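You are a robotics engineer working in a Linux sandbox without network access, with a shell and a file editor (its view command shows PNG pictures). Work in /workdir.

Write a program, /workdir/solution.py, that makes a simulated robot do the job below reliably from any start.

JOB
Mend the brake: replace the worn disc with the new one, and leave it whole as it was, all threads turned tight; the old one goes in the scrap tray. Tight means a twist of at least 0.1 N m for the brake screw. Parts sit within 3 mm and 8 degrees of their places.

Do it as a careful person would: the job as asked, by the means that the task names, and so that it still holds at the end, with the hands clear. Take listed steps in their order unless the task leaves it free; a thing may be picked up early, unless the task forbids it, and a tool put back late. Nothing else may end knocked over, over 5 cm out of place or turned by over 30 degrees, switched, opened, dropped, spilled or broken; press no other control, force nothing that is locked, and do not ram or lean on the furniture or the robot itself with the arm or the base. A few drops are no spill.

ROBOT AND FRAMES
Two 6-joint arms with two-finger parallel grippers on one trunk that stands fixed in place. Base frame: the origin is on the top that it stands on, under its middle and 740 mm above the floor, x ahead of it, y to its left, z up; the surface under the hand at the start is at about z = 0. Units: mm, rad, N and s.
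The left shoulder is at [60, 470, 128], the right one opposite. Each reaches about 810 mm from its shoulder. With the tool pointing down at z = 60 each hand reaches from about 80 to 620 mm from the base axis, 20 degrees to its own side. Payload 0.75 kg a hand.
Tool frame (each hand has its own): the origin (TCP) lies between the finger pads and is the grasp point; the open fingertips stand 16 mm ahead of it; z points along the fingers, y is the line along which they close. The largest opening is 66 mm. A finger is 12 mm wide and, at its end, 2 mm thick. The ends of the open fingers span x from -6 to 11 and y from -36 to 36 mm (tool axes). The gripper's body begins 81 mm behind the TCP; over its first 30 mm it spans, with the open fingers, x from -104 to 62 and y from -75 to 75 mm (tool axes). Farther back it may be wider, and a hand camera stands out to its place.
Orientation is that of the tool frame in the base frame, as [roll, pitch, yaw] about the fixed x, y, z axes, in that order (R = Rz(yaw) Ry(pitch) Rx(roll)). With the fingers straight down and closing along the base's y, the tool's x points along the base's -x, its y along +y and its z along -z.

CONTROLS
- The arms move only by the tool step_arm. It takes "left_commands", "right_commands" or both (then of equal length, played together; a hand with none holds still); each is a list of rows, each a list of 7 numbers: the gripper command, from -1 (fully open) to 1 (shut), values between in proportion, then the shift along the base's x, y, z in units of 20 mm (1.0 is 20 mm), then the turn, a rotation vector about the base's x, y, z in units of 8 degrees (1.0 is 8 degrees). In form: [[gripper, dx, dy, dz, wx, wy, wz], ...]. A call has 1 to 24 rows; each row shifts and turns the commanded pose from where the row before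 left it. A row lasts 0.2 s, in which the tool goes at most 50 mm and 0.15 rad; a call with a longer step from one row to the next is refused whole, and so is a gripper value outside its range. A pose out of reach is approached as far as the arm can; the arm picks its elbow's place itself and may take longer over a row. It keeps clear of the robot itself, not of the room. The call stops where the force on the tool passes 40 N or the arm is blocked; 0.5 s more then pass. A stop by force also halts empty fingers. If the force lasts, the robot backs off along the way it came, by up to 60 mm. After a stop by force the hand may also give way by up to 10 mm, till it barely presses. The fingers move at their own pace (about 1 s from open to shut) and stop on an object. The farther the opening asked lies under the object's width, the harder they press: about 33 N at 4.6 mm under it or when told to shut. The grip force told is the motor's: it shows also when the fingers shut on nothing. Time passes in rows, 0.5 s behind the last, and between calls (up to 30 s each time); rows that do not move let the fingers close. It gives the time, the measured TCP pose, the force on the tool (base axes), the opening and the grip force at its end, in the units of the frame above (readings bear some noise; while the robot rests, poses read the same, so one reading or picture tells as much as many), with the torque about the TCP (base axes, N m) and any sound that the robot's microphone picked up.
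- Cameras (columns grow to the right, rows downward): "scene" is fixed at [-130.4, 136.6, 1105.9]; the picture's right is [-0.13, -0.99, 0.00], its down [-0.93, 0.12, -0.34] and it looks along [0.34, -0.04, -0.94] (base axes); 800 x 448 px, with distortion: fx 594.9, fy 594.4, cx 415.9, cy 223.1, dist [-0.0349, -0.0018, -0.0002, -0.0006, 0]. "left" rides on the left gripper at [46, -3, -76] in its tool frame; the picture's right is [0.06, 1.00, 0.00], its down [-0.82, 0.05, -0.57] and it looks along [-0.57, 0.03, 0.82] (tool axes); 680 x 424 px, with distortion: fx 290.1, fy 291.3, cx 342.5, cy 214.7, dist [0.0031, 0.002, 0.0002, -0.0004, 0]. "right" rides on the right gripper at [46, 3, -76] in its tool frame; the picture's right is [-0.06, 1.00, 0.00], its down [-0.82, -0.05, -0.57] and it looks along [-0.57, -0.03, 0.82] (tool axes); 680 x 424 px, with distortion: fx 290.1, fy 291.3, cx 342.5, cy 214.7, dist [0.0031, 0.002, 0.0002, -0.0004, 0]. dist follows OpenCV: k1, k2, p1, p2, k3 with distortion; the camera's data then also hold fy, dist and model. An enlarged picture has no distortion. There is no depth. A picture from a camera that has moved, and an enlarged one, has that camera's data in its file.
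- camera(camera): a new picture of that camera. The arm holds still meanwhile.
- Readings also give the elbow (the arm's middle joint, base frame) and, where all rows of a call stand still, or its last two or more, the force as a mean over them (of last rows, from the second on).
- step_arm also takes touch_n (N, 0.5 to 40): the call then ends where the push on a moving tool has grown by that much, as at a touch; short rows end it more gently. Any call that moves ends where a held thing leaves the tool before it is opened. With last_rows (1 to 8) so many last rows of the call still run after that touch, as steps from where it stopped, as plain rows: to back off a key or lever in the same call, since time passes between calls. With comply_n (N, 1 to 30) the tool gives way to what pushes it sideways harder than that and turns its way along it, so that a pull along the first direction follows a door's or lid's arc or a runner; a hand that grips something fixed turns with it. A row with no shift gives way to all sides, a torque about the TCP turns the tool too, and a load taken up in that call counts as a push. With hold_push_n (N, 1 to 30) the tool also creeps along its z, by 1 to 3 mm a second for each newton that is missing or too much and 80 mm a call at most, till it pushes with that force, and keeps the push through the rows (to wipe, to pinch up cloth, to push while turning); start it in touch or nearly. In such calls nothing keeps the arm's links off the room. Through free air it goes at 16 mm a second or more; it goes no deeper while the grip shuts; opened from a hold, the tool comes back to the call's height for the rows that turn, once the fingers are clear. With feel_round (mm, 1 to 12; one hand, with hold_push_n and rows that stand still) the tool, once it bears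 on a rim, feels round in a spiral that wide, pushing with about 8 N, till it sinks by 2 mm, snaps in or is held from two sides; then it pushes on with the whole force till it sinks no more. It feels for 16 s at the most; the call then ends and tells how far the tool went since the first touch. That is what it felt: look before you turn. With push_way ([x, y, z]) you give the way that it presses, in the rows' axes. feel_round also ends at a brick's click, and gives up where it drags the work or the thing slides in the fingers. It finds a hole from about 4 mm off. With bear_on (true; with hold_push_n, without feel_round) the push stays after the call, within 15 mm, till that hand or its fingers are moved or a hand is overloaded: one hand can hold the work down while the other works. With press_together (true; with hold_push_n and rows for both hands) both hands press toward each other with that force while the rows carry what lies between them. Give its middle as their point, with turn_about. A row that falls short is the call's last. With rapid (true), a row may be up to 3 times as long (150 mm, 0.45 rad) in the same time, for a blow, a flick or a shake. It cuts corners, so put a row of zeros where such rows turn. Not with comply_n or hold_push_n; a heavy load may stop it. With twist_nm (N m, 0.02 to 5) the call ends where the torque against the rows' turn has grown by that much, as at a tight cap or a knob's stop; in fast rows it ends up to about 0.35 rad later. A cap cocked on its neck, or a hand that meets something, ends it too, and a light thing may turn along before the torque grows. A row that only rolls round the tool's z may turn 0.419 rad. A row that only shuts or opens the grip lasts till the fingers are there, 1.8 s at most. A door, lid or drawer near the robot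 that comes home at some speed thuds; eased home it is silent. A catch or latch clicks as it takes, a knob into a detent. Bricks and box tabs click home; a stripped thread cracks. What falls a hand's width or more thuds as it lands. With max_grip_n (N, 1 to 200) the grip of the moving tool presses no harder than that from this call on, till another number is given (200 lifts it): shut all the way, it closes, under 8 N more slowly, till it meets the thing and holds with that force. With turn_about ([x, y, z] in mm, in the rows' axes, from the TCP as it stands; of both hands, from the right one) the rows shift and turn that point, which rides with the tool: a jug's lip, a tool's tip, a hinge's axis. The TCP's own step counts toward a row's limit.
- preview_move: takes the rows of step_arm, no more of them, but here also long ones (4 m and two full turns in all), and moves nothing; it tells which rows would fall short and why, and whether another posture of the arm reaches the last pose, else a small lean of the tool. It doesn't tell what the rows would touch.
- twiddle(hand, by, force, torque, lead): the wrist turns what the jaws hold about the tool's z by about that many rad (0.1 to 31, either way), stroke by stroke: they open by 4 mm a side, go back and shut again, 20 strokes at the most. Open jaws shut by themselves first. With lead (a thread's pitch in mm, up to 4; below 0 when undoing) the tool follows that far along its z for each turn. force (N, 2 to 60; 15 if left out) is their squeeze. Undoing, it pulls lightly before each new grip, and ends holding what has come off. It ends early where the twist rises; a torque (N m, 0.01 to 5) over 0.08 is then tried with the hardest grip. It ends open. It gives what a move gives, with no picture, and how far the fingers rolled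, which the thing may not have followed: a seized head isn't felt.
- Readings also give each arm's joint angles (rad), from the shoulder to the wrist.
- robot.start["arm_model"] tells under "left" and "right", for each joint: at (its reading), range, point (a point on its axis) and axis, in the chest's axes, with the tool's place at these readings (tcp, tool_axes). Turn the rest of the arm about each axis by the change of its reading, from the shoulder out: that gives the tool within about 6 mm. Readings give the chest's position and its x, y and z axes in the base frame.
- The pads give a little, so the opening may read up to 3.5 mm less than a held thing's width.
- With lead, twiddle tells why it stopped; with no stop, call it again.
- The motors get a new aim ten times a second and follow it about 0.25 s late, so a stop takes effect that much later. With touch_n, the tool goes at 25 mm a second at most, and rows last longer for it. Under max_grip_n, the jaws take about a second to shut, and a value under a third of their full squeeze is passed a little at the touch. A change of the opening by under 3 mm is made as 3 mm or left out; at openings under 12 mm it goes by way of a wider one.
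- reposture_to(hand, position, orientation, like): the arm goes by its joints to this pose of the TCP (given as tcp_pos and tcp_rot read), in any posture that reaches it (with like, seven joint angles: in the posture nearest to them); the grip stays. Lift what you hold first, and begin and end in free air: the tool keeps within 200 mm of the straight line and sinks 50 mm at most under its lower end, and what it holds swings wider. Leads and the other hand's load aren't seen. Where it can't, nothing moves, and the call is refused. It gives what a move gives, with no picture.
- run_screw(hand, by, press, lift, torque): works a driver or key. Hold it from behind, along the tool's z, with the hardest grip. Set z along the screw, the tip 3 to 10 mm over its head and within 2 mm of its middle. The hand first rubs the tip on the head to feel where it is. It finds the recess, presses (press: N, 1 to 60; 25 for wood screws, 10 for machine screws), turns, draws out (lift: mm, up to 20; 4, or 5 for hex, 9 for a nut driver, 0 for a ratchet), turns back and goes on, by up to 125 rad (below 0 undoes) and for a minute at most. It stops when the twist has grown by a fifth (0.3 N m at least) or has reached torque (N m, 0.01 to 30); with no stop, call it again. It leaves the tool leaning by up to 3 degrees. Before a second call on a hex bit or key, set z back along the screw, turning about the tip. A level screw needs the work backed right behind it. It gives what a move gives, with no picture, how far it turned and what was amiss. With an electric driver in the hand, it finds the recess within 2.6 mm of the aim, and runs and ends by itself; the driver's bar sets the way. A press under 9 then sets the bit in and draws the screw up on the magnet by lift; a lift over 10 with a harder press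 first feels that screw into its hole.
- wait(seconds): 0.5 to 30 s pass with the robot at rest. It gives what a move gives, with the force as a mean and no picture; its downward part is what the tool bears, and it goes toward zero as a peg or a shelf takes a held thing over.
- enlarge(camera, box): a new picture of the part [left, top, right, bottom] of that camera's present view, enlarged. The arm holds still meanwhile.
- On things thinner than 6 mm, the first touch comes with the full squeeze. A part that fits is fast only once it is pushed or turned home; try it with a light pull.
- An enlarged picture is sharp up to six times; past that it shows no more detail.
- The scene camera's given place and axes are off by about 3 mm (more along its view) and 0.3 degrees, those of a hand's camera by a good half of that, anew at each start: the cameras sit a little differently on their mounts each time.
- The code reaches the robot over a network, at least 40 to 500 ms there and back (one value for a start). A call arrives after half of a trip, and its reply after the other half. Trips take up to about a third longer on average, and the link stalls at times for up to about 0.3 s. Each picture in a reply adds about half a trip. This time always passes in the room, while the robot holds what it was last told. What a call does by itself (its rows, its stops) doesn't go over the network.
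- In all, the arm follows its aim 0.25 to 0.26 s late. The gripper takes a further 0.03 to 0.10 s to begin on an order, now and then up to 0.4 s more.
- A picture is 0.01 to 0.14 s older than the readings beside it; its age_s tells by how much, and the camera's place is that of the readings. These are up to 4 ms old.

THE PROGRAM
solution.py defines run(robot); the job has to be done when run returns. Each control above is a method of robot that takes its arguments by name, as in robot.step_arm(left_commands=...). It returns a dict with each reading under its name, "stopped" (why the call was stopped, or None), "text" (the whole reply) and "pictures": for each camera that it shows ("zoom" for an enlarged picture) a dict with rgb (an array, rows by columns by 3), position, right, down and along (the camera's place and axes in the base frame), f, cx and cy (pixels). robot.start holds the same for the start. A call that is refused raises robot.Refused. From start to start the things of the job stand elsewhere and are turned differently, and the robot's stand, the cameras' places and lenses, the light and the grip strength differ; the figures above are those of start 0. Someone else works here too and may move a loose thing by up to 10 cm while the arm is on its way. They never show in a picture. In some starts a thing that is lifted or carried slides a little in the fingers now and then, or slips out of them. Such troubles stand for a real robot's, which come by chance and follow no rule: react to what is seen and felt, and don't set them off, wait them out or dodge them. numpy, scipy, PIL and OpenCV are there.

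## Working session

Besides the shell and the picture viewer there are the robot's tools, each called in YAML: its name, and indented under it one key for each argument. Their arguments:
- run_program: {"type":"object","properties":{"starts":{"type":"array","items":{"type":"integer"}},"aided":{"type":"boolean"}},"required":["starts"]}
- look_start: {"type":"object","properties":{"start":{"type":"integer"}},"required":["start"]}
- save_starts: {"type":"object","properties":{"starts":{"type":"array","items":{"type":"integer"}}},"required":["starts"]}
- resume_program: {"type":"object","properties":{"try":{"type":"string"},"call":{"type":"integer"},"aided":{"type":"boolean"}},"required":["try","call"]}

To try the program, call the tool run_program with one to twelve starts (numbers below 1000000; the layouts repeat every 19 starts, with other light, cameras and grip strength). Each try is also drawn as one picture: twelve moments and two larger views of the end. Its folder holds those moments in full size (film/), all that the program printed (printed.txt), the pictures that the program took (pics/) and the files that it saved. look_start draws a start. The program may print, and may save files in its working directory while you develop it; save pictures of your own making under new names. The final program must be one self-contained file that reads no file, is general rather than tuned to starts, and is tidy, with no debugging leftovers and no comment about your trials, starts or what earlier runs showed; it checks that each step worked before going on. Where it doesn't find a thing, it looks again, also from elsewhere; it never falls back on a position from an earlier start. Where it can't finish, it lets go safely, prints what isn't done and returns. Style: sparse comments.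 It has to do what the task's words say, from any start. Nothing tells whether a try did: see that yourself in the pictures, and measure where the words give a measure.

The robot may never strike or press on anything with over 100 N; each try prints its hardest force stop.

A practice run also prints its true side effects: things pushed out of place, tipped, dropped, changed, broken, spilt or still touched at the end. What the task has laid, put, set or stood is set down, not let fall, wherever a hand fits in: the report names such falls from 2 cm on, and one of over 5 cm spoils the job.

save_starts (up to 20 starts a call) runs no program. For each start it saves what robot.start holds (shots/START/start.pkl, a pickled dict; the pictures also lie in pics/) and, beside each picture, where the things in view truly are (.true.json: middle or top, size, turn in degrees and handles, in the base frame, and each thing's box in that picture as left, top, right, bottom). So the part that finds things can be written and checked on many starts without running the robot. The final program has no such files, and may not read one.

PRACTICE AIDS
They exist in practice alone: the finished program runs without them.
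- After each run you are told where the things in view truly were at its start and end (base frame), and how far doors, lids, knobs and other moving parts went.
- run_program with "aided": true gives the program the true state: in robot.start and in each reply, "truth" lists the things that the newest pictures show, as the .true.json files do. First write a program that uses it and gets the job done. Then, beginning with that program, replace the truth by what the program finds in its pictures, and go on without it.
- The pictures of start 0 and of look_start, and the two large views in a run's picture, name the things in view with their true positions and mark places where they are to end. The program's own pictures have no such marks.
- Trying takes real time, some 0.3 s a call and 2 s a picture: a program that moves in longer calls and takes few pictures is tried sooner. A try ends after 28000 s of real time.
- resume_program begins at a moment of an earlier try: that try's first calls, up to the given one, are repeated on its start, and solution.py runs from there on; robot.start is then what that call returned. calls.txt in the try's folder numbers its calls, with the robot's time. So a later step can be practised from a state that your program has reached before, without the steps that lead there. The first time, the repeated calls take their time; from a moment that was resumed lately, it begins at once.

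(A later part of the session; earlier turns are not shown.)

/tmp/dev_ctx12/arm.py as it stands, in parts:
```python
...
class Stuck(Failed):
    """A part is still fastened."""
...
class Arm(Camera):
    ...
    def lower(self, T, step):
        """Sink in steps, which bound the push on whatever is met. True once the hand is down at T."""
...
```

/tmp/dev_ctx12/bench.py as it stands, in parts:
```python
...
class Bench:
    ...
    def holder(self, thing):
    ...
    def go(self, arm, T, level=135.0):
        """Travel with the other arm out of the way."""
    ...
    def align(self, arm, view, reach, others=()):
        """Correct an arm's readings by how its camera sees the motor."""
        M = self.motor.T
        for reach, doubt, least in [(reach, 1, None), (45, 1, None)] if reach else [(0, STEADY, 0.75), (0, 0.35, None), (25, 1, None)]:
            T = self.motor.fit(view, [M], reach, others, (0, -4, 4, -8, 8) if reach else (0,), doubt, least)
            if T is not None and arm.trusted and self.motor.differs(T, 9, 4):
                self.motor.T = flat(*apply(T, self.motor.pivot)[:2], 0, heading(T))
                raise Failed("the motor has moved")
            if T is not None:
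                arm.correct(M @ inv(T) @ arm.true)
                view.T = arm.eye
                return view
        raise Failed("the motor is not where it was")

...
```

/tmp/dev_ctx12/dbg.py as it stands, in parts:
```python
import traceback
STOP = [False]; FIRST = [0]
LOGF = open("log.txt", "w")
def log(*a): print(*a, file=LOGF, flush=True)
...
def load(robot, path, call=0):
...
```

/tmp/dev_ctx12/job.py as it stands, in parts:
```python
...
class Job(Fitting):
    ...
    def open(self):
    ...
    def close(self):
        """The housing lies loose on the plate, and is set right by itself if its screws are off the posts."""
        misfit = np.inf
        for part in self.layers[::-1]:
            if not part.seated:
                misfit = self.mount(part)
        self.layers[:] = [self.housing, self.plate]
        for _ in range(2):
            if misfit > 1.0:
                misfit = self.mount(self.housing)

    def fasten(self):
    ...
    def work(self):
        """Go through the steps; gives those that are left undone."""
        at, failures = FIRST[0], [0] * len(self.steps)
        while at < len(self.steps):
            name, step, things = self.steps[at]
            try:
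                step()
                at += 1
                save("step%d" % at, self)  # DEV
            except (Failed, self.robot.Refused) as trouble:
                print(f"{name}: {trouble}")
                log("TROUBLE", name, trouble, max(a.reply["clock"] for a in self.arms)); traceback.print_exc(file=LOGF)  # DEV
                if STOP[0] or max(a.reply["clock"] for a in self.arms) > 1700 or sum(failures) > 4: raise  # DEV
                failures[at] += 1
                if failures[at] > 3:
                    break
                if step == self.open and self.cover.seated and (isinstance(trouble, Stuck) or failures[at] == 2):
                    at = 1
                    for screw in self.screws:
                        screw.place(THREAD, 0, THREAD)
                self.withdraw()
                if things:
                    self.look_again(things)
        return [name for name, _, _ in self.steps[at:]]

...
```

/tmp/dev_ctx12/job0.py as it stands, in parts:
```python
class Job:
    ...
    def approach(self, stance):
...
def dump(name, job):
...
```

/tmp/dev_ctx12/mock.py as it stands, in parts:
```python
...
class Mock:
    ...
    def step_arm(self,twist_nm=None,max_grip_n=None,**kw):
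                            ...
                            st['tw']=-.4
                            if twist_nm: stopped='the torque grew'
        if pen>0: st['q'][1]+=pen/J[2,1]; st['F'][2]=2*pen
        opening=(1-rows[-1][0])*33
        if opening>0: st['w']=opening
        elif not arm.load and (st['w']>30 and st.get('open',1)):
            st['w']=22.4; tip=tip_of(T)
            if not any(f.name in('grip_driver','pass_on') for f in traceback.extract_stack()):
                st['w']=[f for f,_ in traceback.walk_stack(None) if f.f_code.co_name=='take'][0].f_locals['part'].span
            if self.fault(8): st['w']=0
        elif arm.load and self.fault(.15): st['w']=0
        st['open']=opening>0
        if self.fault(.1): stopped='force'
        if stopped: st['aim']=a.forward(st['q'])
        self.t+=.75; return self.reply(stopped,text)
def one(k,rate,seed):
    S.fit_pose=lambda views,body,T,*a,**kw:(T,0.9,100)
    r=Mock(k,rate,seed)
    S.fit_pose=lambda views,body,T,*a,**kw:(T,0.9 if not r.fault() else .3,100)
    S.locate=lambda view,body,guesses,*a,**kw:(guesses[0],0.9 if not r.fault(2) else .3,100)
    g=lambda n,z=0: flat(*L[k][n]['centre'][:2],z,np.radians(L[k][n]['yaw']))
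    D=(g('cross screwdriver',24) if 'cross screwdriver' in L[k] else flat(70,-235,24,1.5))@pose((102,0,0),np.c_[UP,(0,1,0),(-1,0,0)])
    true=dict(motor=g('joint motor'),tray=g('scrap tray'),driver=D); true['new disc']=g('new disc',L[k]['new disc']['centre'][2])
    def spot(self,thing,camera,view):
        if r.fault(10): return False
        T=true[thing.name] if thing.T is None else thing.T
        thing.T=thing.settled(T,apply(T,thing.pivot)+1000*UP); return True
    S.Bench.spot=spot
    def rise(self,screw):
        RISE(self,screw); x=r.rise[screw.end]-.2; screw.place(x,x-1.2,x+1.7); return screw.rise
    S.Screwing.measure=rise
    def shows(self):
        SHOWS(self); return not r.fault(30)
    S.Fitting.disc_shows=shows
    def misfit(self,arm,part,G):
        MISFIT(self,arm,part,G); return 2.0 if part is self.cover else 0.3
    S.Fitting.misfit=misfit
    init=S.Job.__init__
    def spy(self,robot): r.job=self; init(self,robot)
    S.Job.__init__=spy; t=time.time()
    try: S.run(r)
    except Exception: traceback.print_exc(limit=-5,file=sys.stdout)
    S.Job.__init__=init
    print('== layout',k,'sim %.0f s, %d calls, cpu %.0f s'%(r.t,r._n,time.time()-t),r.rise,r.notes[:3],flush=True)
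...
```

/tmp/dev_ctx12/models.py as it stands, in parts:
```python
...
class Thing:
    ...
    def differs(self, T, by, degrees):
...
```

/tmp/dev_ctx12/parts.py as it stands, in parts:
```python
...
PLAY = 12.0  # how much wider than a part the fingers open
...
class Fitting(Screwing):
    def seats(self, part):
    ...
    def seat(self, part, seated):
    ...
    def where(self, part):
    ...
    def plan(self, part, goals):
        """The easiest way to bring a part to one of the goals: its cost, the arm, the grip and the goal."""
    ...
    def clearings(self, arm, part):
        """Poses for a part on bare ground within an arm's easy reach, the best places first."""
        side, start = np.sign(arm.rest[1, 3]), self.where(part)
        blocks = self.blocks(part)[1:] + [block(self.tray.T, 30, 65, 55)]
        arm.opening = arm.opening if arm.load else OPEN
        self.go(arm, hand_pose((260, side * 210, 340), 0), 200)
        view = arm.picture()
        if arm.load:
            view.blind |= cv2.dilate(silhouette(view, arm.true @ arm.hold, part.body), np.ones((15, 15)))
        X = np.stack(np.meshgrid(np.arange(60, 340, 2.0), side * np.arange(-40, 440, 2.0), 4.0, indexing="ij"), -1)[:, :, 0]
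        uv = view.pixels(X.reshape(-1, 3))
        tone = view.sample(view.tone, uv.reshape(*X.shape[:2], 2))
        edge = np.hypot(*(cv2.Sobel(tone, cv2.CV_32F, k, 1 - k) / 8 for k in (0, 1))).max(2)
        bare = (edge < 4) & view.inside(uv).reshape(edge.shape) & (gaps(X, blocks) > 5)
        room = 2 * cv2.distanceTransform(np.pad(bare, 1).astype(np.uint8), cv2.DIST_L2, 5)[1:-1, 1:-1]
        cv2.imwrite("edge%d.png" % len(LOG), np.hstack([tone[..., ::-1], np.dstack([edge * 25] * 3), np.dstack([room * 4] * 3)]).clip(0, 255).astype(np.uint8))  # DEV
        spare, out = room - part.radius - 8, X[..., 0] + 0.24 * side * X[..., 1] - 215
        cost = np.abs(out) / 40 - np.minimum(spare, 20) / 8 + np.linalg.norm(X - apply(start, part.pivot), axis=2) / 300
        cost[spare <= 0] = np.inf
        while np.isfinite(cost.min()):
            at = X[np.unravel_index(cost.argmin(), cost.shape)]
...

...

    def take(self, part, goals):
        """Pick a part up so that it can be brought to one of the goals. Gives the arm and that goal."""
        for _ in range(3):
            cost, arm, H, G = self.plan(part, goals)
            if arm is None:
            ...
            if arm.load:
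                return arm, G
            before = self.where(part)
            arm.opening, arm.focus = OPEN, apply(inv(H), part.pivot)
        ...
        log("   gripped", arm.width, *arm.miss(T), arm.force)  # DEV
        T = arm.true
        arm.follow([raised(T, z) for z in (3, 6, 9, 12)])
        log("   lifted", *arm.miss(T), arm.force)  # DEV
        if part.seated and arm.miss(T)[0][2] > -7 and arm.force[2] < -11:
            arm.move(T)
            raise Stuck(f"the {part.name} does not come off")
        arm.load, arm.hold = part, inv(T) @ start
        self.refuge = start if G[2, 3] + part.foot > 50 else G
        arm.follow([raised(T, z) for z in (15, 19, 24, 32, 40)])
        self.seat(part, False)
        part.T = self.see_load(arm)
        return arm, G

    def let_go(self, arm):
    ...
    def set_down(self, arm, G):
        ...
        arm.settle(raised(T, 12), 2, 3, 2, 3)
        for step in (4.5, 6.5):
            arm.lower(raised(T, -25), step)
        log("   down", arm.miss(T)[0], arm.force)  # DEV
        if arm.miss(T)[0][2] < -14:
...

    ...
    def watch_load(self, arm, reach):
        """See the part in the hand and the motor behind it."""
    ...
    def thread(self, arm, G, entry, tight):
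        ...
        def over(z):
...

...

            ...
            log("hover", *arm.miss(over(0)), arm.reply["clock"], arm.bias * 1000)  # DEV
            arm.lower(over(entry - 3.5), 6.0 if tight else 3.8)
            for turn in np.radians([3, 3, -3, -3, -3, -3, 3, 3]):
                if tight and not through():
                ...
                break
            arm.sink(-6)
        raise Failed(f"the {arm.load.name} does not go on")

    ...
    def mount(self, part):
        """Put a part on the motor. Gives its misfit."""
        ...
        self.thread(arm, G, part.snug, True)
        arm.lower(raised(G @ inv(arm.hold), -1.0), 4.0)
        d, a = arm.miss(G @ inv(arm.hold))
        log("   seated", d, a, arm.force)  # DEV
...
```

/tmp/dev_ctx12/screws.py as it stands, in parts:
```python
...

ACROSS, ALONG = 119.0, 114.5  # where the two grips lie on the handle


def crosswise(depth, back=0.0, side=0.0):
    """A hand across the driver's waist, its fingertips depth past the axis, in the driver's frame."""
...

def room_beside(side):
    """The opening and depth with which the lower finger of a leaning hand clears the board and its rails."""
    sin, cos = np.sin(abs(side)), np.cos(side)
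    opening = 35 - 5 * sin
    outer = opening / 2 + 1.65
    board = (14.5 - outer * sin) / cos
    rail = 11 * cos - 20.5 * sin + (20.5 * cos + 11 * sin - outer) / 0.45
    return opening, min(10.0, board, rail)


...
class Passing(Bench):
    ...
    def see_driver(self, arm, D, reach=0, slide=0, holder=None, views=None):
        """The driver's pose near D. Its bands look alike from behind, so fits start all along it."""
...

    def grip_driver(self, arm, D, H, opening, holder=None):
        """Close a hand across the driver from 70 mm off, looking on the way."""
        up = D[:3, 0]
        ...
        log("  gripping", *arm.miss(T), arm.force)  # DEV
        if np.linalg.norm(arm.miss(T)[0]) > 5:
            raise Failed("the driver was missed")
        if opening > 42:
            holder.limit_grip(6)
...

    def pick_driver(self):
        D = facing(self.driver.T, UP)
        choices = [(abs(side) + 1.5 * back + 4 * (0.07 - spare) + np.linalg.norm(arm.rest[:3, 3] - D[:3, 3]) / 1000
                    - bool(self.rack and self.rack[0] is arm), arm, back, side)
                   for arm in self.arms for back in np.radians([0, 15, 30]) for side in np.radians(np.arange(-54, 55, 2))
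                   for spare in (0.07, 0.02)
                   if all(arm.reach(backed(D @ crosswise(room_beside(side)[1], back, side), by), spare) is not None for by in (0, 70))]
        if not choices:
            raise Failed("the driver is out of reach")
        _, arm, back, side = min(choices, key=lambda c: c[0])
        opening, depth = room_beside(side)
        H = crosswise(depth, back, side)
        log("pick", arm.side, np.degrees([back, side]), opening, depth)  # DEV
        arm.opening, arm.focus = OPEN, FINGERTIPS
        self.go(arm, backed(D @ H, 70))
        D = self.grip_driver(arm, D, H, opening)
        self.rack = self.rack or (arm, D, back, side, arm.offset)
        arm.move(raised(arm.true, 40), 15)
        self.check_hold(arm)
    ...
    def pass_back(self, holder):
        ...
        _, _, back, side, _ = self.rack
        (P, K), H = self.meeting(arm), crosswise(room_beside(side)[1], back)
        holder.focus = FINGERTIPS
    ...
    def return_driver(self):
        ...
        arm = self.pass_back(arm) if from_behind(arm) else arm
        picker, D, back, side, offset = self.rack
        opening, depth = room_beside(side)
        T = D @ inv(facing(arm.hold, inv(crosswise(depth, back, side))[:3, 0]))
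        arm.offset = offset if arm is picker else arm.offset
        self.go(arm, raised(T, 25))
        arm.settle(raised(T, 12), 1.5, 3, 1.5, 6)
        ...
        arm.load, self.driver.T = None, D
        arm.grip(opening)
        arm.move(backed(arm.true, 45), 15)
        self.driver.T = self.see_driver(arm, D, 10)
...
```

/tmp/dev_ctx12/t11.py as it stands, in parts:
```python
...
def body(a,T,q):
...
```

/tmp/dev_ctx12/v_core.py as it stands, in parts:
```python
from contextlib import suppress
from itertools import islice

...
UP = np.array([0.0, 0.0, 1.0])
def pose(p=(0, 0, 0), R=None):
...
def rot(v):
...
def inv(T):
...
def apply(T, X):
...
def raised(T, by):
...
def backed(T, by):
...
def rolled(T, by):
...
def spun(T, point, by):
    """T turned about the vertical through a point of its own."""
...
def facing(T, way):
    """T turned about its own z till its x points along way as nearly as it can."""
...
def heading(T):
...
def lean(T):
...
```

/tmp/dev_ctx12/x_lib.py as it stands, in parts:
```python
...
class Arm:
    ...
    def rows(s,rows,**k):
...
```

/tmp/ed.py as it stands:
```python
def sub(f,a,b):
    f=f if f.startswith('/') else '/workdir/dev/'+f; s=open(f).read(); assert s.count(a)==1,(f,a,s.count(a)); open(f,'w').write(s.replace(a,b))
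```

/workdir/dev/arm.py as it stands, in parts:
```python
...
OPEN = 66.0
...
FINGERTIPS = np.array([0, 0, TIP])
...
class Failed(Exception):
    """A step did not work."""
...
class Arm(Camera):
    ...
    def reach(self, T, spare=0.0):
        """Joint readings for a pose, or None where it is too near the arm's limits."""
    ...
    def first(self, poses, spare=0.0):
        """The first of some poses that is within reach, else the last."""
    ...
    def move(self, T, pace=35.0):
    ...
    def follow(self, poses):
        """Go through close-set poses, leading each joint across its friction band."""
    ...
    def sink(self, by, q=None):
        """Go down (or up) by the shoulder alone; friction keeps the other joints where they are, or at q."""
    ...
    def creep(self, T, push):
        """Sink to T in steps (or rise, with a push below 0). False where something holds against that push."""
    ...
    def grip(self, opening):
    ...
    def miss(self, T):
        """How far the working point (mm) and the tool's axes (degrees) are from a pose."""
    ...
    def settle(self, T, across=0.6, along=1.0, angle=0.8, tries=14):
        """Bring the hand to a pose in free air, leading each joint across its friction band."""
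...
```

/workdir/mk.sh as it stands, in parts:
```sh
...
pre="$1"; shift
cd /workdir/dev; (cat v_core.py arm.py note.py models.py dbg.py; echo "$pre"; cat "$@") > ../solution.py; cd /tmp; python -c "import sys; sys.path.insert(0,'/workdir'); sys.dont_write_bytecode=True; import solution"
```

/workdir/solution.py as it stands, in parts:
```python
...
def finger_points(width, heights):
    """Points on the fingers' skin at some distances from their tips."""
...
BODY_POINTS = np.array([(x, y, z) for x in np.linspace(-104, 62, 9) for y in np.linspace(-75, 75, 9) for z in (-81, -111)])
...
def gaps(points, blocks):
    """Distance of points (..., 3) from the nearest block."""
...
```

```bash
cd /workdir; cat > /tmp/e1.py <<'E'
import sys; sys.path.insert(0,'/tmp')
from ed import sub
# parts.py
sub('parts.py','''    def take(self, part, goals):
        """Pick a part up so that it can be brought to one of the goals. Gives the arm and that goal."""
        for _ in range(3):''','''    def grasp(self, part, goals):
        """Grip a part so that it can be brought to one of the goals. Gives the arm and that goal."""
        for _ in range(3):''')
sub('parts.py','''            if arm.load:
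                return arm, G
            before = self.where(part)''','''            before = self.where(part)''')
sub('parts.py','''        T = arm.true
        arm.follow([raised(T, z) for z in (3, 6, 9, 12)])
        log("   lifted", *arm.miss(T), arm.force)  # DEV
        if part.seated and arm.miss(T)[0][2] > -7 and arm.force[2] < -11:
            arm.move(T)
            raise Stuck(f"the {part.name} does not come off")
        arm.load, arm.hold = part, inv(T) @ start
        self.refuge = start if G[2, 3] + part.foot > 50 else G
        arm.follow([raised(T, z) for z in (15, 19, 24, 32, 40)])
        self.seat(part, False)
''','''        arm.load, arm.hold = part, inv(arm.true) @ start
        self.refuge = start if G[2, 3] + part.foot > 50 else G
        return arm, G

    def take(self, part, goals):
        if self.holder(part):
            _, arm, _, G = self.plan(part, goals)
            if arm is None:
                raise Failed(f"the {part.name} can't be brought to its place")
            return arm, G
        arm, G = self.grasp(part, goals)
        T = arm.true
        if part.seated and not arm.creep(raised(T, 9), -7):
            arm.creep(T, 3)
            self.let_go(arm)
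            raise Failed(f"the {part.name} does not come off")
        log("   lifted", *arm.miss(T), arm.force)  # DEV
        arm.follow([raised(T, z) for z in (3, 6, 10, 15, 19, 24, 32, 40) if z > -arm.miss(T)[0][2]])
        self.seat(part, False)
''')
sub('parts.py','''        for step in (4.5, 6.5):
            arm.lower(raised(T, -25), step)
''','''        arm.creep(raised(T, -25), 5)
''')
sub('parts.py','''            arm.lower(over(entry - 3.5), 6.0 if tight else 3.8)
''','''            arm.creep(over(entry - 3.5), 10 if tight else 5)
''')
sub('parts.py','''            arm.sink(-6)
''','''            arm.creep(over(entry + 2), -8)
''')
sub('parts.py','''        arm.lower(raised(G @ inv(arm.hold), -1.0), 4.0)
''','''        arm.creep(raised(G @ inv(arm.hold), -1.0), 7)
''')
open('/workdir/dev/parts.py','a').write('''
    def straighten(self, part, twist=0.0):
        """Turn a part right where it lies on the motor."""
        arm, G = self.grasp(part, self.seats(part))
        G = rolled(G, twist)  # DEV
        arm.focus = apply(arm.hold, part.pivot)
        for _ in range(3):
            self.watch_load(arm, 0)
            turn = heading(G @ inv(arm.true @ arm.hold))
            log("straighten", np.degrees(turn), *arm.miss(G @ inv(arm.hold)), arm.force)  # DEV
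            if abs(turn) > 0.012:
                arm.settle(spun(arm.true, arm.focus, turn), 1.0, 2.0, 0.4, 4)
        self.let_go(arm)
        return self.misfit(arm, part, self.motor.T)
''')
# job.py
sub('job.py','''        misfit = np.inf
        for part in self.layers[::-1]:
            if not part.seated:
                misfit = self.mount(part)
        self.layers[:] = [self.housing, self.plate]
        for _ in range(2):
            if misfit > 1.0:
                misfit = self.mount(self.housing)
''','''        misfit = 0.0
        for part in self.layers[::-1]:
            if not part.seated:
                misfit = self.mount(part)
        self.layers[:] = [self.housing, self.plate]
        if misfit > 1.3:
            self.straighten(self.housing)
        elif TWIST[0]: log("TWISTED", self.straighten(self.housing, np.radians(TWIST[0])))  # DEV
''')
sub('job.py','''(isinstance(trouble, Stuck) or failures[at] == 2)''','''failures[at] == 2''')
sub('dbg.py','''STOP = [False]; FIRST = [0]''','''STOP = [False]; FIRST = [0]; TWIST = [0]''')
# bench.py
sub('bench.py','''self.motor.differs(T, 9, 4)''','''self.motor.differs(T, 20, 6)''')
# screws.py
sub('screws.py','''ACROSS, ALONG = 119.0, 114.5  # where the two grips lie on the handle
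''','''ACROSS, ALONG = 119.0, 114.5  # where the two grips lie on the handle
NARROW = 26.5  # an opening that just clears it
''')
sub('screws.py','''def room_beside(side):
    """The opening and depth with which the lower finger of a leaning hand clears the board and its rails."""
    sin, cos = np.sin(abs(side)), np.cos(side)
    opening = 35 - 5 * sin
    outer = opening / 2 + 1.65
    board = (14.5 - outer * sin) / cos
    rail = 11 * cos - 20.5 * sin + (20.5 * cos + 11 * sin - outer) / 0.45
    return opening, min(10.0, board, rail)
''','''def gape(side):
    return 35 - 5 * np.sin(abs(side))


def room_beside(side, opening=NARROW):
    """The depth to which the lower finger of a leaning hand clears the board and its rails."""
    sin, cos, outer = np.sin(abs(side)), np.cos(side), opening / 2 + 1.65
    board = (14.5 - outer * sin) / cos
    rail = 11 * cos - 20.5 * sin + (20.5 * cos + 11 * sin - outer) / 0.45
    return min(10.0, min(board, rail) - sin)
''')
sub('screws.py','''    def grip_driver(self, arm, D, H, opening, holder=None):
        """Close a hand across the driver from 70 mm off, looking on the way."""''','''    def grip_driver(self, arm, D, H, opening, holder=None, deeper=0.0):
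        """Close a hand across the driver from 70 mm off, looking on the way. Narrowed, it may go deeper first."""''')
sub('screws.py','''        if np.linalg.norm(arm.miss(T)[0]) > 5:
            raise Failed("the driver was missed")
''','''        if np.linalg.norm(arm.miss(T)[0]) > 5 + deeper / 2:
            raise Failed("the driver was missed")
        if deeper > 1.5:
            arm.grip(NARROW)
            arm.follow([backed(T, -deeper)])
            log("  deeper", *arm.miss(backed(T, -deeper)), arm.force, arm.width, "q1 %.3f" % arm.q[0])  # DEV
''')
sub('screws.py','''    def pick_driver(self):
        D = facing(self.driver.T, UP)
        choices = [(abs(side) + 1.5 * back + 4 * (0.07 - spare) + np.linalg.norm(arm.rest[:3, 3] - D[:3, 3]) / 1000
                    - bool(self.rack and self.rack[0] is arm), arm, back, side)
                   for arm in self.arms for back in np.radians([0, 15, 30]) for side in np.radians(np.arange(-54, 55, 2))
                   for spare in (0.07, 0.02)
                   if all(arm.reach(backed(D @ crosswise(room_beside(side)[1], back, side), by), spare) is not None for by in (0, 70))]
        if not choices:
            raise Failed("the driver is out of reach")
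        _, arm, back, side = min(choices, key=lambda c: c[0])
        opening, depth = room_beside(side)
        H = crosswise(depth, back, side)
        log("pick", arm.side, np.degrees([back, side]), opening, depth)  # DEV
        arm.opening, arm.focus = OPEN, FINGERTIPS
        self.go(arm, backed(D @ H, 70))
        D = self.grip_driver(arm, D, H, opening)
        self.rack = self.rack or (arm, D, back, side, arm.offset)
''','''    def approach(self, arms, D, spare):
        """The best arm for picking the driver up, and its lean backward and sideways."""
        choices = [(abs(side) + back + np.linalg.norm(arm.rest[:3, 3] - D[:3, 3]) / 1000 - bool(self.rack and self.rack[0] is arm), arm, back, side)
                   for arm in arms for back in np.radians([0, 10, 20, 30]) for side in np.radians(np.arange(-58, 59))
                   if all(arm.reach(backed(D @ crosswise(room_beside(side), back, side), by), spare) is not None for by in (0, 60))]
        if not choices:
            raise Failed("the driver is out of reach")
        return min(choices, key=lambda choice: choice[0])[1:]

    def pick_driver(self):
        D = facing(self.driver.T, UP)
        arm, back, side = self.approach(self.arms, D, 0.0)
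        arm.opening, arm.focus = OPEN, FINGERTIPS
        self.go(arm, backed(D @ crosswise(0, back, side), 60))
        D = facing(self.see_driver(arm, D, 25), UP)
        arm, back, side = self.approach([arm], D, 0.022)
        depth = room_beside(side, gape(side))
        log("pick", arm.side, np.degrees([back, side]), gape(side), depth, room_beside(side))  # DEV
        D = self.grip_driver(arm, D, crosswise(depth, back, side), gape(side), None, room_beside(side) - depth)
        self.rack = self.rack or (arm, D, back, side, (arm.offset, arm.shift))
''')
sub('screws.py','''crosswise(room_beside(side)[1], back)''','''crosswise(room_beside(side), back)''')
sub('screws.py','''        picker, D, back, side, offset = self.rack
        opening, depth = room_beside(side)
        T = D @ inv(facing(arm.hold, inv(crosswise(depth, back, side))[:3, 0]))
        arm.offset = offset if arm is picker else arm.offset
''','''        picker, D, back, side, errors = self.rack
        T = D @ inv(facing(arm.hold, inv(crosswise(0, back, side))[:3, 0]))
        if arm is picker:
            arm.offset, arm.shift = errors
''')
sub('screws.py','''        arm.grip(opening)
        arm.move(backed(arm.true, 45), 15)''','''        arm.grip(gape(side))
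        arm.move(backed(arm.true, 45), 15)''')
sub('mock.py',"f.f_code.co_name=='take'","f.f_code.co_name=='grasp'")
E
python /tmp/e1.py && ./mk.sh "" bench.py screws.py parts.py job.py && V=1 python dev/mock.py 0 10 14 3 15 0 | grep -E "^==|^pick|Trace|Error|TROUBLE|Not done|mended|straighten|^plan" | cut -c1-170
```

```text
pick right [  0. -14.] 33.79039052200166 10.0 10.0
plan new disc inf
plan cover 0.73 left lean 24 cam [-0.34 -0.85  0.41] [130.  51.  88.]
plan cover 0.73 left lean 24 cam [-0.34 -0.85  0.41] [194. 154.   8.]
plan cover 0.73 left lean 24 cam [-0.34 -0.85  0.41] [194. 154.   8.]
plan worn disc 0.33 left lean 16 cam [-0.91 -0.3   0.28] [130.  51.  80.]
plan worn disc 0.33 left lean 16 cam [-0.91 -0.3   0.28] [ 88. 235.   8.]
plan new disc inf
plan new disc inf
TROUBLE fitting the new disc the new disc can't be put aside 488.0
plan new disc inf
plan new disc inf
TROUBLE fitting the new disc the new disc can't be put aside 495.8
plan new disc inf
plan new disc inf
TROUBLE fitting the new disc the new disc can't be put aside 495.8
plan new disc inf
plan new disc inf
TROUBLE fitting the new disc the new disc can't be put aside 495.8
Not done: fitting the new disc; putting the cover back; tightening the screws; putting the driver back
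== layout 10 sim 497 s, 289 calls, cpu 6 s {1: np.float64(4.0), -1: np.float64(4.0)} []
pick right [  0. -14.] 33.79039052200166 10.0 10.0
plan new disc 0.57 right lean 20 cam [ 0.94 -0.02  0.34] [ 267. -206.    4.]
plan cover 1.25 right lean 28 cam [-0.36  0.81  0.47] [143.  27.  88.]
plan cover 1.30 right lean 24 cam [-0.47  0.78  0.41] [194. -88.   8.]
plan cover 1.30 right lean 24 cam [-0.47  0.78  0.41] [194. -88.   8.]
plan worn disc 0.33 left lean 16 cam [-0.62 -0.74  0.28] [143.  27.  80.]
plan worn disc 0.33 left lean 16 cam [-0.62 -0.74  0.28] [141. 290.   8.]
plan new disc 1.24 right lean 20 cam [ 0.92 -0.18  0.34] [143.  27.  80.]
plan new disc 1.24 right lean 20 cam [ 0.92 -0.18  0.34] [143.  27.  80.]
plan cover 1.25 right lean 28 cam [0.1  0.89 0.44] [143.  27.  88.]
plan cover 1.25 right lean 28 cam [0.1  0.89 0.44] [143.  27.  88.]
plan housing 0.98 right lean 24 cam [-0.47  0.78  0.41] [143.  27.  96.]
straighten 3.495396962902753e-14 [-0. -0. -0.] [ 0. -0.  0.] [0. 0. 0.]
straighten 4.498131596533752e-14 [-0. -0. -0.] [ 0. -0.  0.] [0. 0. 0.]
straighten 4.7542957889908146e-14 [-0. -0. -0.] [-0. -0.  0.] [0. 0. 0.]
pick right [  0. -14.] 33.79039052200166 10.0 10.0
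The brake is mended.
== layout 14 sim 954 s, 597 calls, cpu 10 s {1: np.float64(0.0), -1: np.float64(0.0)} []
pick right [  0. -14.] 33.79039052200166 10.0 10.0
plan new disc 0.02 right lean 4 cam [-0.05  1.    0.07] [177. -72.  12.]
plan cover 0.25 left lean 12 cam [ 0.02 -0.98  0.21] [163.  96.  88.]
plan cover 1.51 left lean 16 cam [ 0.02 -0.96  0.28] [270.  12.   8.]
plan cover 1.51 left lean 16 cam [ 0.02 -0.96  0.28] [270.  12.   8.]
plan worn disc 0.02 left lean 4 cam [-0.53 -0.85  0.07] [163.  96.  80.]
plan worn disc 0.02 left lean 4 cam [-0.53 -0.85  0.07] [113. 279.   8.]
plan new disc 0.95 left lean 16 cam [ 0.81  0.52 -0.28] [163.  96.  80.]
plan new disc 0.95 left lean 16 cam [ 0.81  0.52 -0.28] [163.  96.  80.]
plan cover 1.53 left lean 16 cam [0.83 0.49 0.28] [163.  96.  88.]
plan cover 1.53 left lean 16 cam [0.83 0.49 0.28] [163.  96.  88.]
plan housing 0.19 left lean 8 cam [-0.1  -0.98  0.14] [163.  96.  96.]
straighten -7.873181062250337e-17 [-0.  0. -0.] [ 0. -0.  0.] [0. 0. 0.]
straighten -2.0296357322293942e-15 [-0.  0. -0.] [0. 0. 0.] [0. 0. 0.]
straighten -3.980539653836287e-15 [-0.  0. -0.] [0. 0. 0.] [0. 0. 0.]
pick right [  0. -14.] 33.79039052200166 10.0 10.0
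The brake is mended.
== layout 3 sim 965 s, 608 calls, cpu 10 s {1: np.float64(0.0), -1: np.float64(0.0)} []
pick right [  0. -28.] 32.652642186070544 6.394614700463139 8.030323640449142
plan new disc 1.48 right lean 32 cam [0.85 0.04 0.53] [ 290. -154.    4.]
plan cover 0.86 right lean 16 cam [-0.38  0.88  0.28] [173.  19.  88.]
plan cover 0.72 right lean 16 cam [-0.38  0.88  0.28] [ 188. -112.    8.]
plan cover 0.72 right lean 16 cam [-0.38  0.88  0.28] [ 188. -112.    8.]
plan worn disc 0.33 left lean 16 cam [-0.22 -0.94  0.28] [173.  19.  80.]
plan worn disc 0.33 left lean 16 cam [-0.22 -0.94  0.28] [138. 289.   8.]
plan new disc 2.04 right lean 12 cam [0.98 0.05 0.21] [173.  19.  80.]
plan new disc 2.04 right lean 12 cam [0.98 0.05 0.21] [173.  19.  80.]
plan cover 0.72 right lean 16 cam [-0.13  0.96  0.25] [173.  19.  88.]
plan cover 0.72 right lean 16 cam [-0.13  0.96  0.25] [173.  19.  88.]
plan housing 0.72 right lean 16 cam [-0.38  0.88  0.28] [173.  19.  96.]
straighten 6.721328155855095e-15 [0. 0. 0.] [ 0. -0. -0.] [0. 0. 0.]
straighten 1.3082437518782137e-14 [-0.  0.  0.] [ 0.  0. -0.] [0. 0. 0.]
straighten 1.4377750512900386e-14 [-0.  0.  0.] [ 0.  0. -0.] [0. 0. 0.]
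pick right [  0. -28.] 32.652642186070544 6.394614700463139 8.030323640449142
The brake is mended.
== layout 15 sim 964 s, 606 calls, cpu 9 s {1: np.float64(0.0), -1: np.float64(0.0)} []
pick left [0. 0.] 35.0 10.0 10.0
plan new disc 3.65 left lean 36 cam [-0.8  -0.08  0.59] [ 15. 154.  13.]
plan new disc 3.65 left lean 36 cam [-0.8  -0.08  0.59] [ 15. 154.  13.]
plan new disc 3.27 left lean 36 cam [-0.73 -0.35  0.59] [188. 112.   8.]
plan new disc 3.27 left lean 36 cam [-0.73 -0.35  0.59] [188. 112.   8.]
plan cover 1.37 left lean 28 cam [-0.48 -0.74  0.47] [146. -77.  88.]
plan cover 1.58 left lean 24 cam [-0.5  -0.77  0.41] [208.  28.   8.]
plan cover 1.58 left lean 24 cam [-0.5  -0.77  0.41] [208.  28.   8.]
plan worn disc 0.18 right lean 12 cam [-0.5   0.84  0.21] [146. -77.  80.]
plan worn disc 0.18 right lean 12 cam [-0.5   0.84  0.21] [ 114. -255.    8.]
plan new disc 1.59 left lean 24 cam [-0.22 -0.9   0.38] [146. -77.  80.]
plan new disc 1.59 left lean 24 cam [-0.22 -0.9   0.38] [146. -77.  80.]
plan cover 1.48 left lean 24 cam [-0.04 -0.92  0.39] [146. -77.  88.]
plan cover 1.48 left lean 24 cam [-0.04 -0.92  0.39] [146. -77.  88.]
plan housing 0.95 right lean 20 cam [-0.15  0.93  0.34] [146. -77.  96.]
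straighten 1.704672861276e-14 [ 0.  0. -0.] [-0. -0.  0.] [0. 0. 0.]
straighten 2.4517418021562248e-14 [ 0. -0. -0.] [-0. -0.  0.] [0. 0. 0.]
straighten 2.99171327947762e-14 [ 0.  0. -0.] [-0.  0.  0.] [0. 0. 0.]
pick left [0. 0.] 35.0 10.0 10.0
The brake is mended.
== layout 0 sim 1008 s, 635 calls, cpu 10 s {1: np.float64(0.0), -1: np.float64(0.0)} []
```

```bash
cd /workdir; cat > /tmp/t1.py <<'E'
import pickle,numpy as np,glob
L=pickle.load(open('/workdir/dev/layouts.pkl','rb'))
D={}
for f in sorted(glob.glob('/workdir/runs/065_start*/step1.pkl')):
    k=int(f.split('start')[1].split('/')[0])%19
    st,arms,things,start=pickle.load(open(f,'rb'))
    D[k]=things['driver'][0]; print(k,np.round(D[k][:3,3]),np.round(D[k][:3,2],2),'cross screwdriver' in L[k], np.round(things['new'][0][:3,3]), np.round(things['new'][0][:3,2],2), L[k]['new disc'].get('tilt'))
pickle.dump(D,open('/workdir/dev/drivers.pkl','wb'))
E
python /tmp/t1.py; python - <<'E'
import sys; sys.path.insert(0,'/tmp')
from ed import sub
sub('mock.py',"    true=dict(motor=","    D=pickle.load(open('/workdir/dev/drivers.pkl','rb')).get(k,D)\n    true=dict(motor=")
E
V=1 python dev/mock.py 0 10 14 3  | grep -E "^==|^pick|Trace|Error|TROUBLE|Not done|mended|^plan new" | cut -c1-170; cat runs/065_start54/printed.txt | cut -c1-200; grep -n -E "^plan new|fit new|TROUBLE" runs/065_start54/log.txt | cut -c1-200
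```

```text
0 [213. 148.  15.] [-0.19  0.98  0.05] True [ 17. 155.   7.] [0.01 0.01 1.  ] 0
1 [229. 158.  16.] [-0.21  0.98  0.06] True [ 13. 100.  11.] [-0.24 -0.06  0.97] 15
3 [ -22. -142.   17.] [ 0.25 -0.97  0.06] False [180. -77.  11.] [0.25 0.12 0.96] 21
4 [ 49. 360.  27.] [ 0.4  -0.92 -0.01] True [-30. 239.  13.] [0. 0. 1.] 0
5 [164. 108.  18.] [-0.13  0.99  0.05] True [ 19. 146.   8.] [0.01 0.01 1.  ] 0
7 [190. 147.  16.] [-0.15  0.99  0.06] True [ 36. 188.   4.] [ 0.01 -0.    1.  ] 0
8 [202.  87.  17.] [-0.02  1.    0.05] True [ 24. 151.   9.] [0.01 0.01 1.  ] 0
10 [ -70. -144.   17.] [ 0.18 -0.98  0.06] False [  61. -208.    9.] [-0. -0.  1.] 0
14 [  12. -115.   17.] [ 0.02 -1.    0.05] False [ 268. -196.    4.] [-0.01 -0.01  1.  ] 0
16 [231. 136.  19.] [-0.13  0.99  0.04] True [13. 95.  4.] [-0.06 -0.01  1.  ] 16
17 [228. 139.  17.] [-0.02  1.    0.05] True [15. 97.  6.] [-0.06 -0.25  0.97] 14
18 [225. 156.  11.] [-0.15  0.99  0.04] True [263.   8.   4.] [0.01 0.   1.  ] 0
pick right [  0. -57.] 30.80664716027288 -4.6244925255029194 0.16067098591138818
plan new disc 0.73 right lean 24 cam [-0.66  0.63  0.41] [  60. -206.   13.]
plan new disc 2.65 right lean 36 cam [-0.65 -0.48  0.59] [130.  51.  80.]
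plan new disc 2.65 right lean 36 cam [-0.65 -0.48  0.59] [130.  51.  80.]
pick right [  0. -57.] 30.80664716027288 -4.6244925255029194 0.16067098591138818
The brake is mended.
== layout 10 sim 992 s, 642 calls, cpu 10 s {1: np.float64(0.0), -1: np.float64(0.0)} []
pick right [  0. -33.] 32.27680482492487 5.1927051136001925 7.068455572463302
plan new disc 0.57 right lean 20 cam [ 0.94 -0.02  0.34] [ 267. -206.    4.]
plan new disc 1.24 right lean 20 cam [ 0.92 -0.18  0.34] [143.  27.  80.]
plan new disc 1.24 right lean 20 cam [ 0.92 -0.18  0.34] [143.  27.  80.]
pick right [  0. -33.] 32.27680482492487 5.1927051136001925 7.068455572463302
The brake is mended.
== layout 14 sim 960 s, 609 calls, cpu 9 s {1: np.float64(0.0), -1: np.float64(0.0)} []
pick right [  0. -38.] 31.921692623371708 4.026001549287738 6.143946808276645
plan new disc 0.02 right lean 4 cam [-0.05  1.    0.07] [177. -72.  12.]
plan new disc 0.95 left lean 16 cam [ 0.81  0.52 -0.28] [163.  96.  80.]
plan new disc 0.95 left lean 16 cam [ 0.81  0.52 -0.28] [163.  96.  80.]
pick right [  0. -38.] 31.921692623371708 4.026001549287738 6.143946808276645
The brake is mended.
== layout 3 sim 976 s, 623 calls, cpu 10 s {1: np.float64(0.0), -1: np.float64(0.0)} []
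saved step1 at 20 t 32.9
saved step2 at 219 t 372.4
laying the driver down: the new disc is out of reach
laying the driver down: the new disc is out of reach
laying the driver down: the new disc is out of reach
laying the driver down: the new disc is out of reach
Not done: laying the driver down; taking the cover off; putting the worn disc in the scrap tray; fitting the new disc; putting the cover back; tightening the screws; putting the driver back
6:  fit new disc 0.96 144 [13.72 94.56 -3.79] [  0.13  -0.94 -13.79] [ 2.34 -2.33 18.48]
125:plan new disc 5.18 left lean 52 cam [ 0.62  0.22 -0.75] [13.19 94.91  4.  ]
126:plan new disc 5.18 left lean 52 cam [ 0.62  0.22 -0.75] [13.19 94.91  4.  ]
127:plan new disc 5.18 left lean 52 cam [ 0.62  0.22 -0.75] [132. 294.   8.]
128:plan new disc 5.18 left lean 52 cam [ 0.62  0.22 -0.75] [132. 294.   8.]
129:  fit new disc 0.95 140 [13.6  85.82 12.94] [ 0.42 -9.09  8.94] [ 6.08 -9.91  0.32]
130:plan new disc inf
131:TROUBLE laying the driver down the new disc is out of reach 402.4
146:  fit new disc 0.96 144 [13.71 94.56 -3.72] [  0.12  -0.94 -13.72] [ 2.34 -2.35 18.82]
147:plan new disc 5.18 left lean 52 cam [ 0.62  0.22 -0.75] [13.18 94.9   4.  ]
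148:plan new disc 5.18 left lean 52 cam [ 0.62  0.22 -0.75] [13.18 94.9   4.  ]
149:plan new disc 5.18 left lean 52 cam [ 0.62  0.22 -0.75] [134. 286.   8.]
150:plan new disc 5.18 left lean 52 cam [ 0.62  0.22 -0.75] [134. 286.   8.]
151:  fit new disc 0.96 142 [13.79 85.63 12.95] [ 0.62 -9.27  8.95] [  5.93 -10.06   2.56]
152:plan new disc inf
153:TROUBLE laying the driver down the new disc is out of reach 433.6
168:  fit new disc 0.96 144 [13.71 94.56 -3.66] [  0.09  -0.98 -13.66] [ 2.33 -2.32 20.47]
169:plan new disc 5.18 left lean 52 cam [ 0.62  0.22 -0.75] [13.18 94.9   4.  ]
170:plan new disc 5.18 left lean 52 cam [ 0.62  0.22 -0.75] [13.18 94.9   4.  ]
171:plan new disc 5.18 left lean 52 cam [ 0.62  0.22 -0.75] [136. 270.   8.]
172:plan new disc 5.18 left lean 52 cam [ 0.62  0.22 -0.75] [136. 270.   8.]
173:  fit new disc 0.97 145 [14.17 85.73 13.69] [ 0.99 -9.17  9.69] [  5.6  -10.36   6.33]
174:plan new disc inf
175:TROUBLE laying the driver down the new disc is out of reach 465.0
190:  fit new disc 0.96 144 [13.71 94.57 -3.71] [  0.13  -0.95 -13.71] [ 2.3  -2.3  17.91]
191:plan new disc 5.18 left lean 52 cam [ 0.62  0.22 -0.75] [13.18 94.9   4.  ]
192:plan new disc 5.18 left lean 52 cam [ 0.62  0.22 -0.75] [13.18 94.9   4.  ]
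193:plan new disc 5.18 left lean 52 cam [ 0.62  0.22 -0.75] [140. 242.   8.]
194:plan new disc 5.18 left lean 52 cam [ 0.62  0.22 -0.75] [140. 242.   8.]
195:  fit new disc 0.97 144 [13.89 85.65 13.33] [ 0.71 -9.25  9.33] [  5.31 -10.49   8.87]
196:plan new disc inf
197:TROUBLE laying the driver down the new disc is out of reach 496.2
```

```bash
cd /workdir; cat > /tmp/t2.py <<'E'
import sys,os,pickle; os.chdir('/tmp'); sys.path.insert(0,'/workdir'); sys.dont_write_bytecode=True
from solution import *
class R: 
    Refused=Exception; _n=0
    def __init__(s): s.start={}
for run in ('48','41','52'):
    r=R(); r.start=pickle.load(open(f'/workdir/runs/065_start{run}/step1.pkl','rb'))[3]
    job=load(r,f'065_start{run}/step1'); arm=job.arms[1]
    D=facing(job.driver.T,UP); print(run,apply(D,(0,0,119)),arm.offset*1000)
    st=pickle.load(open(f'/workdir/runs/065_start{run}/step2.pkl','rb'))[0]
    D2=st['rack'][1]; print('  close',apply(D2,(0,0,119)),D2[:3,2]); arm.offset=st['rack'][4]
    for DD in (D,D2):
      for back in np.arange(0,31,5):
        out=[]
        for spare in (0.0,0.015,0.022):
            for side in range(0,-65,-1):
                s,b=np.radians([side,back])
                qs=[arm.reach(backed(DD@crosswise(room_beside(s),b,s),by),spare) for by in (0,60)]
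                if all(q is not None for q in qs): out.append((side,np.round(qs[0],2).tolist(),np.round(qs[1][2],2))); break
        print('   back',back,[o[0] for o in out],out[-1:] )
E
python /tmp/t2.py
```

```text
48 [ -48.51 -261.     23.28] [-22.73 -26.82  34.99  66.23 -34.12  17.4 ]
  close [ -47.72 -264.35   21.76] [ 0.19 -0.98  0.06]
   back 0 [-57, -58, -59] [(-59, [1.31, 0.27, 2.41, 0.83, 1.32, -1.11], np.float64(2.29))]
   back 5 [-54, -55, -56] [(-56, [1.31, 0.2, 2.48, 0.89, 1.24, -1.13], np.float64(2.38))]
   back 10 [-51, -53, -53] [(-53, [1.31, 0.12, 2.55, 0.95, 1.15, -1.16], np.float64(2.46))]
   back 15 [-49, -50, -51] [(-51, [1.3, 0.06, 2.62, 1.03, 1.09, -1.21], np.float64(2.54))]
   back 20 [-56, -56, -56] [(-56, [1.22, 0.11, 2.67, 1.12, 1.13, -1.36], np.float64(2.6))]
   back 25 [] []
   back 30 [] []
   back 0 [-57, -58, -59] [(-59, [1.31, 0.27, 2.41, 0.82, 1.32, -1.11], np.float64(2.29))]
   back 5 [-54, -55, -56] [(-56, [1.3, 0.2, 2.48, 0.88, 1.24, -1.13], np.float64(2.38))]
   back 10 [-51, -52, -53] [(-53, [1.31, 0.13, 2.55, 0.94, 1.15, -1.16], np.float64(2.47))]
   back 15 [-48, -50, -50] [(-50, [1.31, 0.05, 2.62, 1.01, 1.07, -1.19], np.float64(2.55))]
   back 20 [-57, -57, -57] [(-57, [1.2, 0.13, 2.67, 1.11, 1.15, -1.36], np.float64(2.59))]
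   back 25 [] []
   back 30 [] []
41 [   7.13 -257.3    23.29] [ -8.55 -24.67  27.44  11.24 -17.82 -23.46]
  close [   4.21 -256.52   22.48] [ 0.22 -0.98  0.02]
   back 0 [-37, -38, -39] [(-39, [1.3, 0.1, 2.37, 0.59, 1.19, -0.87], np.float64(2.24))]
   back 5 [-33, -35, -35] [(-35, [1.31, 0.01, 2.45, 0.62, 1.09, -0.87], np.float64(2.33))]
   back 10 [-31, -32, -32] [(-32, [1.31, -0.06, 2.51, 0.66, 1.0, -0.89], np.float64(2.41))]
   back 15 [-28, -29, -30] [(-30, [1.3, -0.13, 2.58, 0.72, 0.92, -0.95], np.float64(2.48))]
   back 20 [-26, -27, -27] [(-27, [1.31, -0.2, 2.65, 0.78, 0.83, -1.0], np.float64(2.56))]
   back 25 [-38, -38, -38] [(-38, [1.12, -0.1, 2.67, 0.97, 0.96, -1.27], np.float64(2.59))]
   back 30 [-52, -52, -52] [(-52, [0.94, 0.1, 2.67, 1.07, 1.14, -1.47], np.float64(2.58))]
   back 0 [-36, -38, -38] [(-38, [1.31, 0.07, 2.41, 0.62, 1.14, -0.87], np.float64(2.28))]
   back 5 [-33, -34, -35] [(-35, [1.31, -0.01, 2.47, 0.66, 1.05, -0.89], np.float64(2.36))]
   back 10 [-31, -32, -32] [(-32, [1.31, -0.08, 2.54, 0.7, 0.96, -0.92], np.float64(2.44))]
   back 15 [-28, -29, -30] [(-30, [1.3, -0.15, 2.61, 0.77, 0.89, -0.97], np.float64(2.52))]
   back 20 [-30, -30, -30] [(-30, [1.27, -0.18, 2.67, 0.87, 0.84, -1.08], np.float64(2.59))]
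   back 25 [-46, -46, -46] [(-46, [1.03, 0.01, 2.67, 1.04, 1.06, -1.39], np.float64(2.59))]
   back 30 [-57, -57, -57] [(-57, [0.89, 0.18, 2.67, 1.11, 1.19, -1.54], np.float64(2.59))]
52 [  14.35 -233.53   23.42] [-23.41  11.09 -25.06  55.15  11.3  -11.16]
  close [  10.34 -238.67   25.  ] [ 0.03 -1.    0.06]
   back 0 [-33, -34, -35] [(-35, [1.3, 0.02, 2.44, 0.61, 1.04, -0.72], np.float64(2.33))]
   back 5 [-31, -33, -33] [(-33, [1.31, -0.05, 2.51, 0.65, 0.96, -0.74], np.float64(2.41))]
   back 10 [-30, -31, -32] [(-32, [1.3, -0.1, 2.57, 0.71, 0.88, -0.79], np.float64(2.48))]
   back 15 [-29, -30, -30] [(-30, [1.31, -0.17, 2.64, 0.77, 0.79, -0.83], np.float64(2.56))]
   back 20 [-28, -29, -29] [(-29, [1.31, -0.22, 2.7, 0.86, 0.71, -0.91], np.float64(2.64))]
   back 25 [-50, -50, -50] [(-50, [1.01, 0.01, 2.73, 1.14, 1.01, -1.35], np.float64(2.66))]
   back 30 [-64, -64, -64] [(-64, [0.83, 0.21, 2.72, 1.2, 1.2, -1.52], np.float64(2.65))]
   back 0 [-34, -35, -36] [(-36, [1.31, 0.02, 2.45, 0.61, 1.06, -0.73], np.float64(2.34))]
   back 5 [-32, -34, -34] [(-34, [1.31, -0.05, 2.52, 0.65, 0.98, -0.75], np.float64(2.41))]
   back 10 [-31, -32, -33] [(-33, [1.3, -0.11, 2.58, 0.71, 0.9, -0.8], np.float64(2.49))]
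   back 15 [-30, -31, -31] [(-31, [1.31, -0.18, 2.65, 0.77, 0.81, -0.83], np.float64(2.57))]
   back 20 [-29, -30, -30] [(-30, [1.31, -0.23, 2.71, 0.86, 0.74, -0.91], np.float64(2.64))]
   back 25 [-54, -54, -54] [(-54, [0.97, 0.05, 2.72, 1.13, 1.07, -1.37], np.float64(2.66))]
   back 30 [] []
```

```bash
cd /workdir; python - <<'E'
import sys; sys.path.insert(0,'/tmp')
from ed import sub
sub('screws.py','''        choices = [(abs(side) + back + np.linalg.norm(arm.rest[:3, 3] - D[:3, 3]) / 1000 - bool(self.rack and self.rack[0] is arm), arm, back, side)
                   for arm in arms for back in np.radians([0, 10, 20, 30]) for side in np.radians(np.arange(-58, 59))
                   if all(arm.reach(backed(D @ crosswise(room_beside(side), back, side), by), spare) is not None for by in (0, 60))]
        if not choices:
            raise Failed("the driver is out of reach")
        return min(choices, key=lambda choice: choice[0])[1:]
''','''        def cost(choice):
            arm, back, side = choice
            far = np.linalg.norm(arm.rest[:3, 3] - D[:3, 3]) / 1000 - bool(self.rack and self.rack[0] is arm)
            return far + abs(side) + 1.5 * back + max(0, 4.5 - room_beside(side)) / 5

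        for arm, back, side in sorted(product(arms, np.radians(range(0, 31, 5)), np.radians(range(-60, 61))), key=cost):
            if all(arm.reach(backed(D @ crosswise(room_beside(side), back, side), by), spare) is not None for by in (0, 60)):
                return arm, back, side
        raise Failed("the driver is out of reach")
''')
sub('v_core.py','from itertools import islice','from itertools import islice, product')
E
./mk.sh "" bench.py screws.py parts.py job.py; cat > /tmp/t3.py <<'E'
import sys,os,pickle; os.chdir('/tmp'); sys.path.insert(0,'/workdir'); sys.dont_write_bytecode=True
from solution import *
import solution as S
S.log=print
class R: 
    Refused=Exception; _n=0
    def __init__(s): s.start={}
run='54'
r=R(); r.start=pickle.load(open(f'/workdir/runs/065_start{run}/step1.pkl','rb'))[3]
job=load(r,f'065_start{run}/step2'); arm=job.arms[0]
print(arm.offset*1000, arm.load, job.arms[1].load)
part=job.new; print(part.T)
job.plan(part,[part.T])
T0=part.T.copy()
T=T0@pose(R=rot(np.radians([6.08,-9.91,0.32]))); T[:3,3]=(13.6,85.82,12.94); print(T[:3,2])
for name,TT in (('hand',T),('hand+9',pose((0,9,0))@T)):
    blocks=job.blocks(part); rows=[]
    for c,H in part.grips:
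        P=TT@H
        sp=next((s for s in (0.06,0.04,0.02,0.0) if all(arm.reach(raised(P,z),s) is not None for z in (0,40))),None)
        if sp is None: continue
        fp=apply(raised(P,6),finger_points(part.span+PLAY,(0,5,10,16,24,34,46)))
        g=[gaps(fp,[b]).min() for b in blocks]; body=apply(P,BODY_POINTS)
        rows.append((round(c,2),sp,round(lean(H)),round(lean(P)),np.round(P[:3,2],2).tolist(),'cam z %.2f'%P[2,0],'fing %.1f blk %d'%(min(g),np.argmin(g)),'body %.1f'%gaps(body,blocks).min(),'z %.1f'%(body[:,2].min()-9)))
    print(name,len(rows)); [print('  ',r) for r in rows[:30]]
E
python /tmp/t3.py; ls runs/065_start54/pics | tail -30 | head -12
```

```text
[ 11.18  32.4  -51.79 -45.43  37.46 -62.  ] None <solution.Thing object at 0x7f1743aaa710>
[[ 0.87  0.49 -0.06 13.19]
 [-0.49  0.87 -0.01 94.91]
 [ 0.05  0.03  1.    4.  ]
 [ 0.    0.    0.    1.  ]]
plan new disc 5.18 left lean 52 cam [ 0.62  0.22 -0.75] [13.19 94.91  4.  ]
[-0.26 -0.02  0.97]
hand 0
hand+9 0
293_scene.json
293_scene.png
294_zoom.json
294_zoom.png
298_left.json
298_left.png
301_zoom.json
301_zoom.png
308_scene.json
308_scene.png
309_zoom.json
309_zoom.png
```

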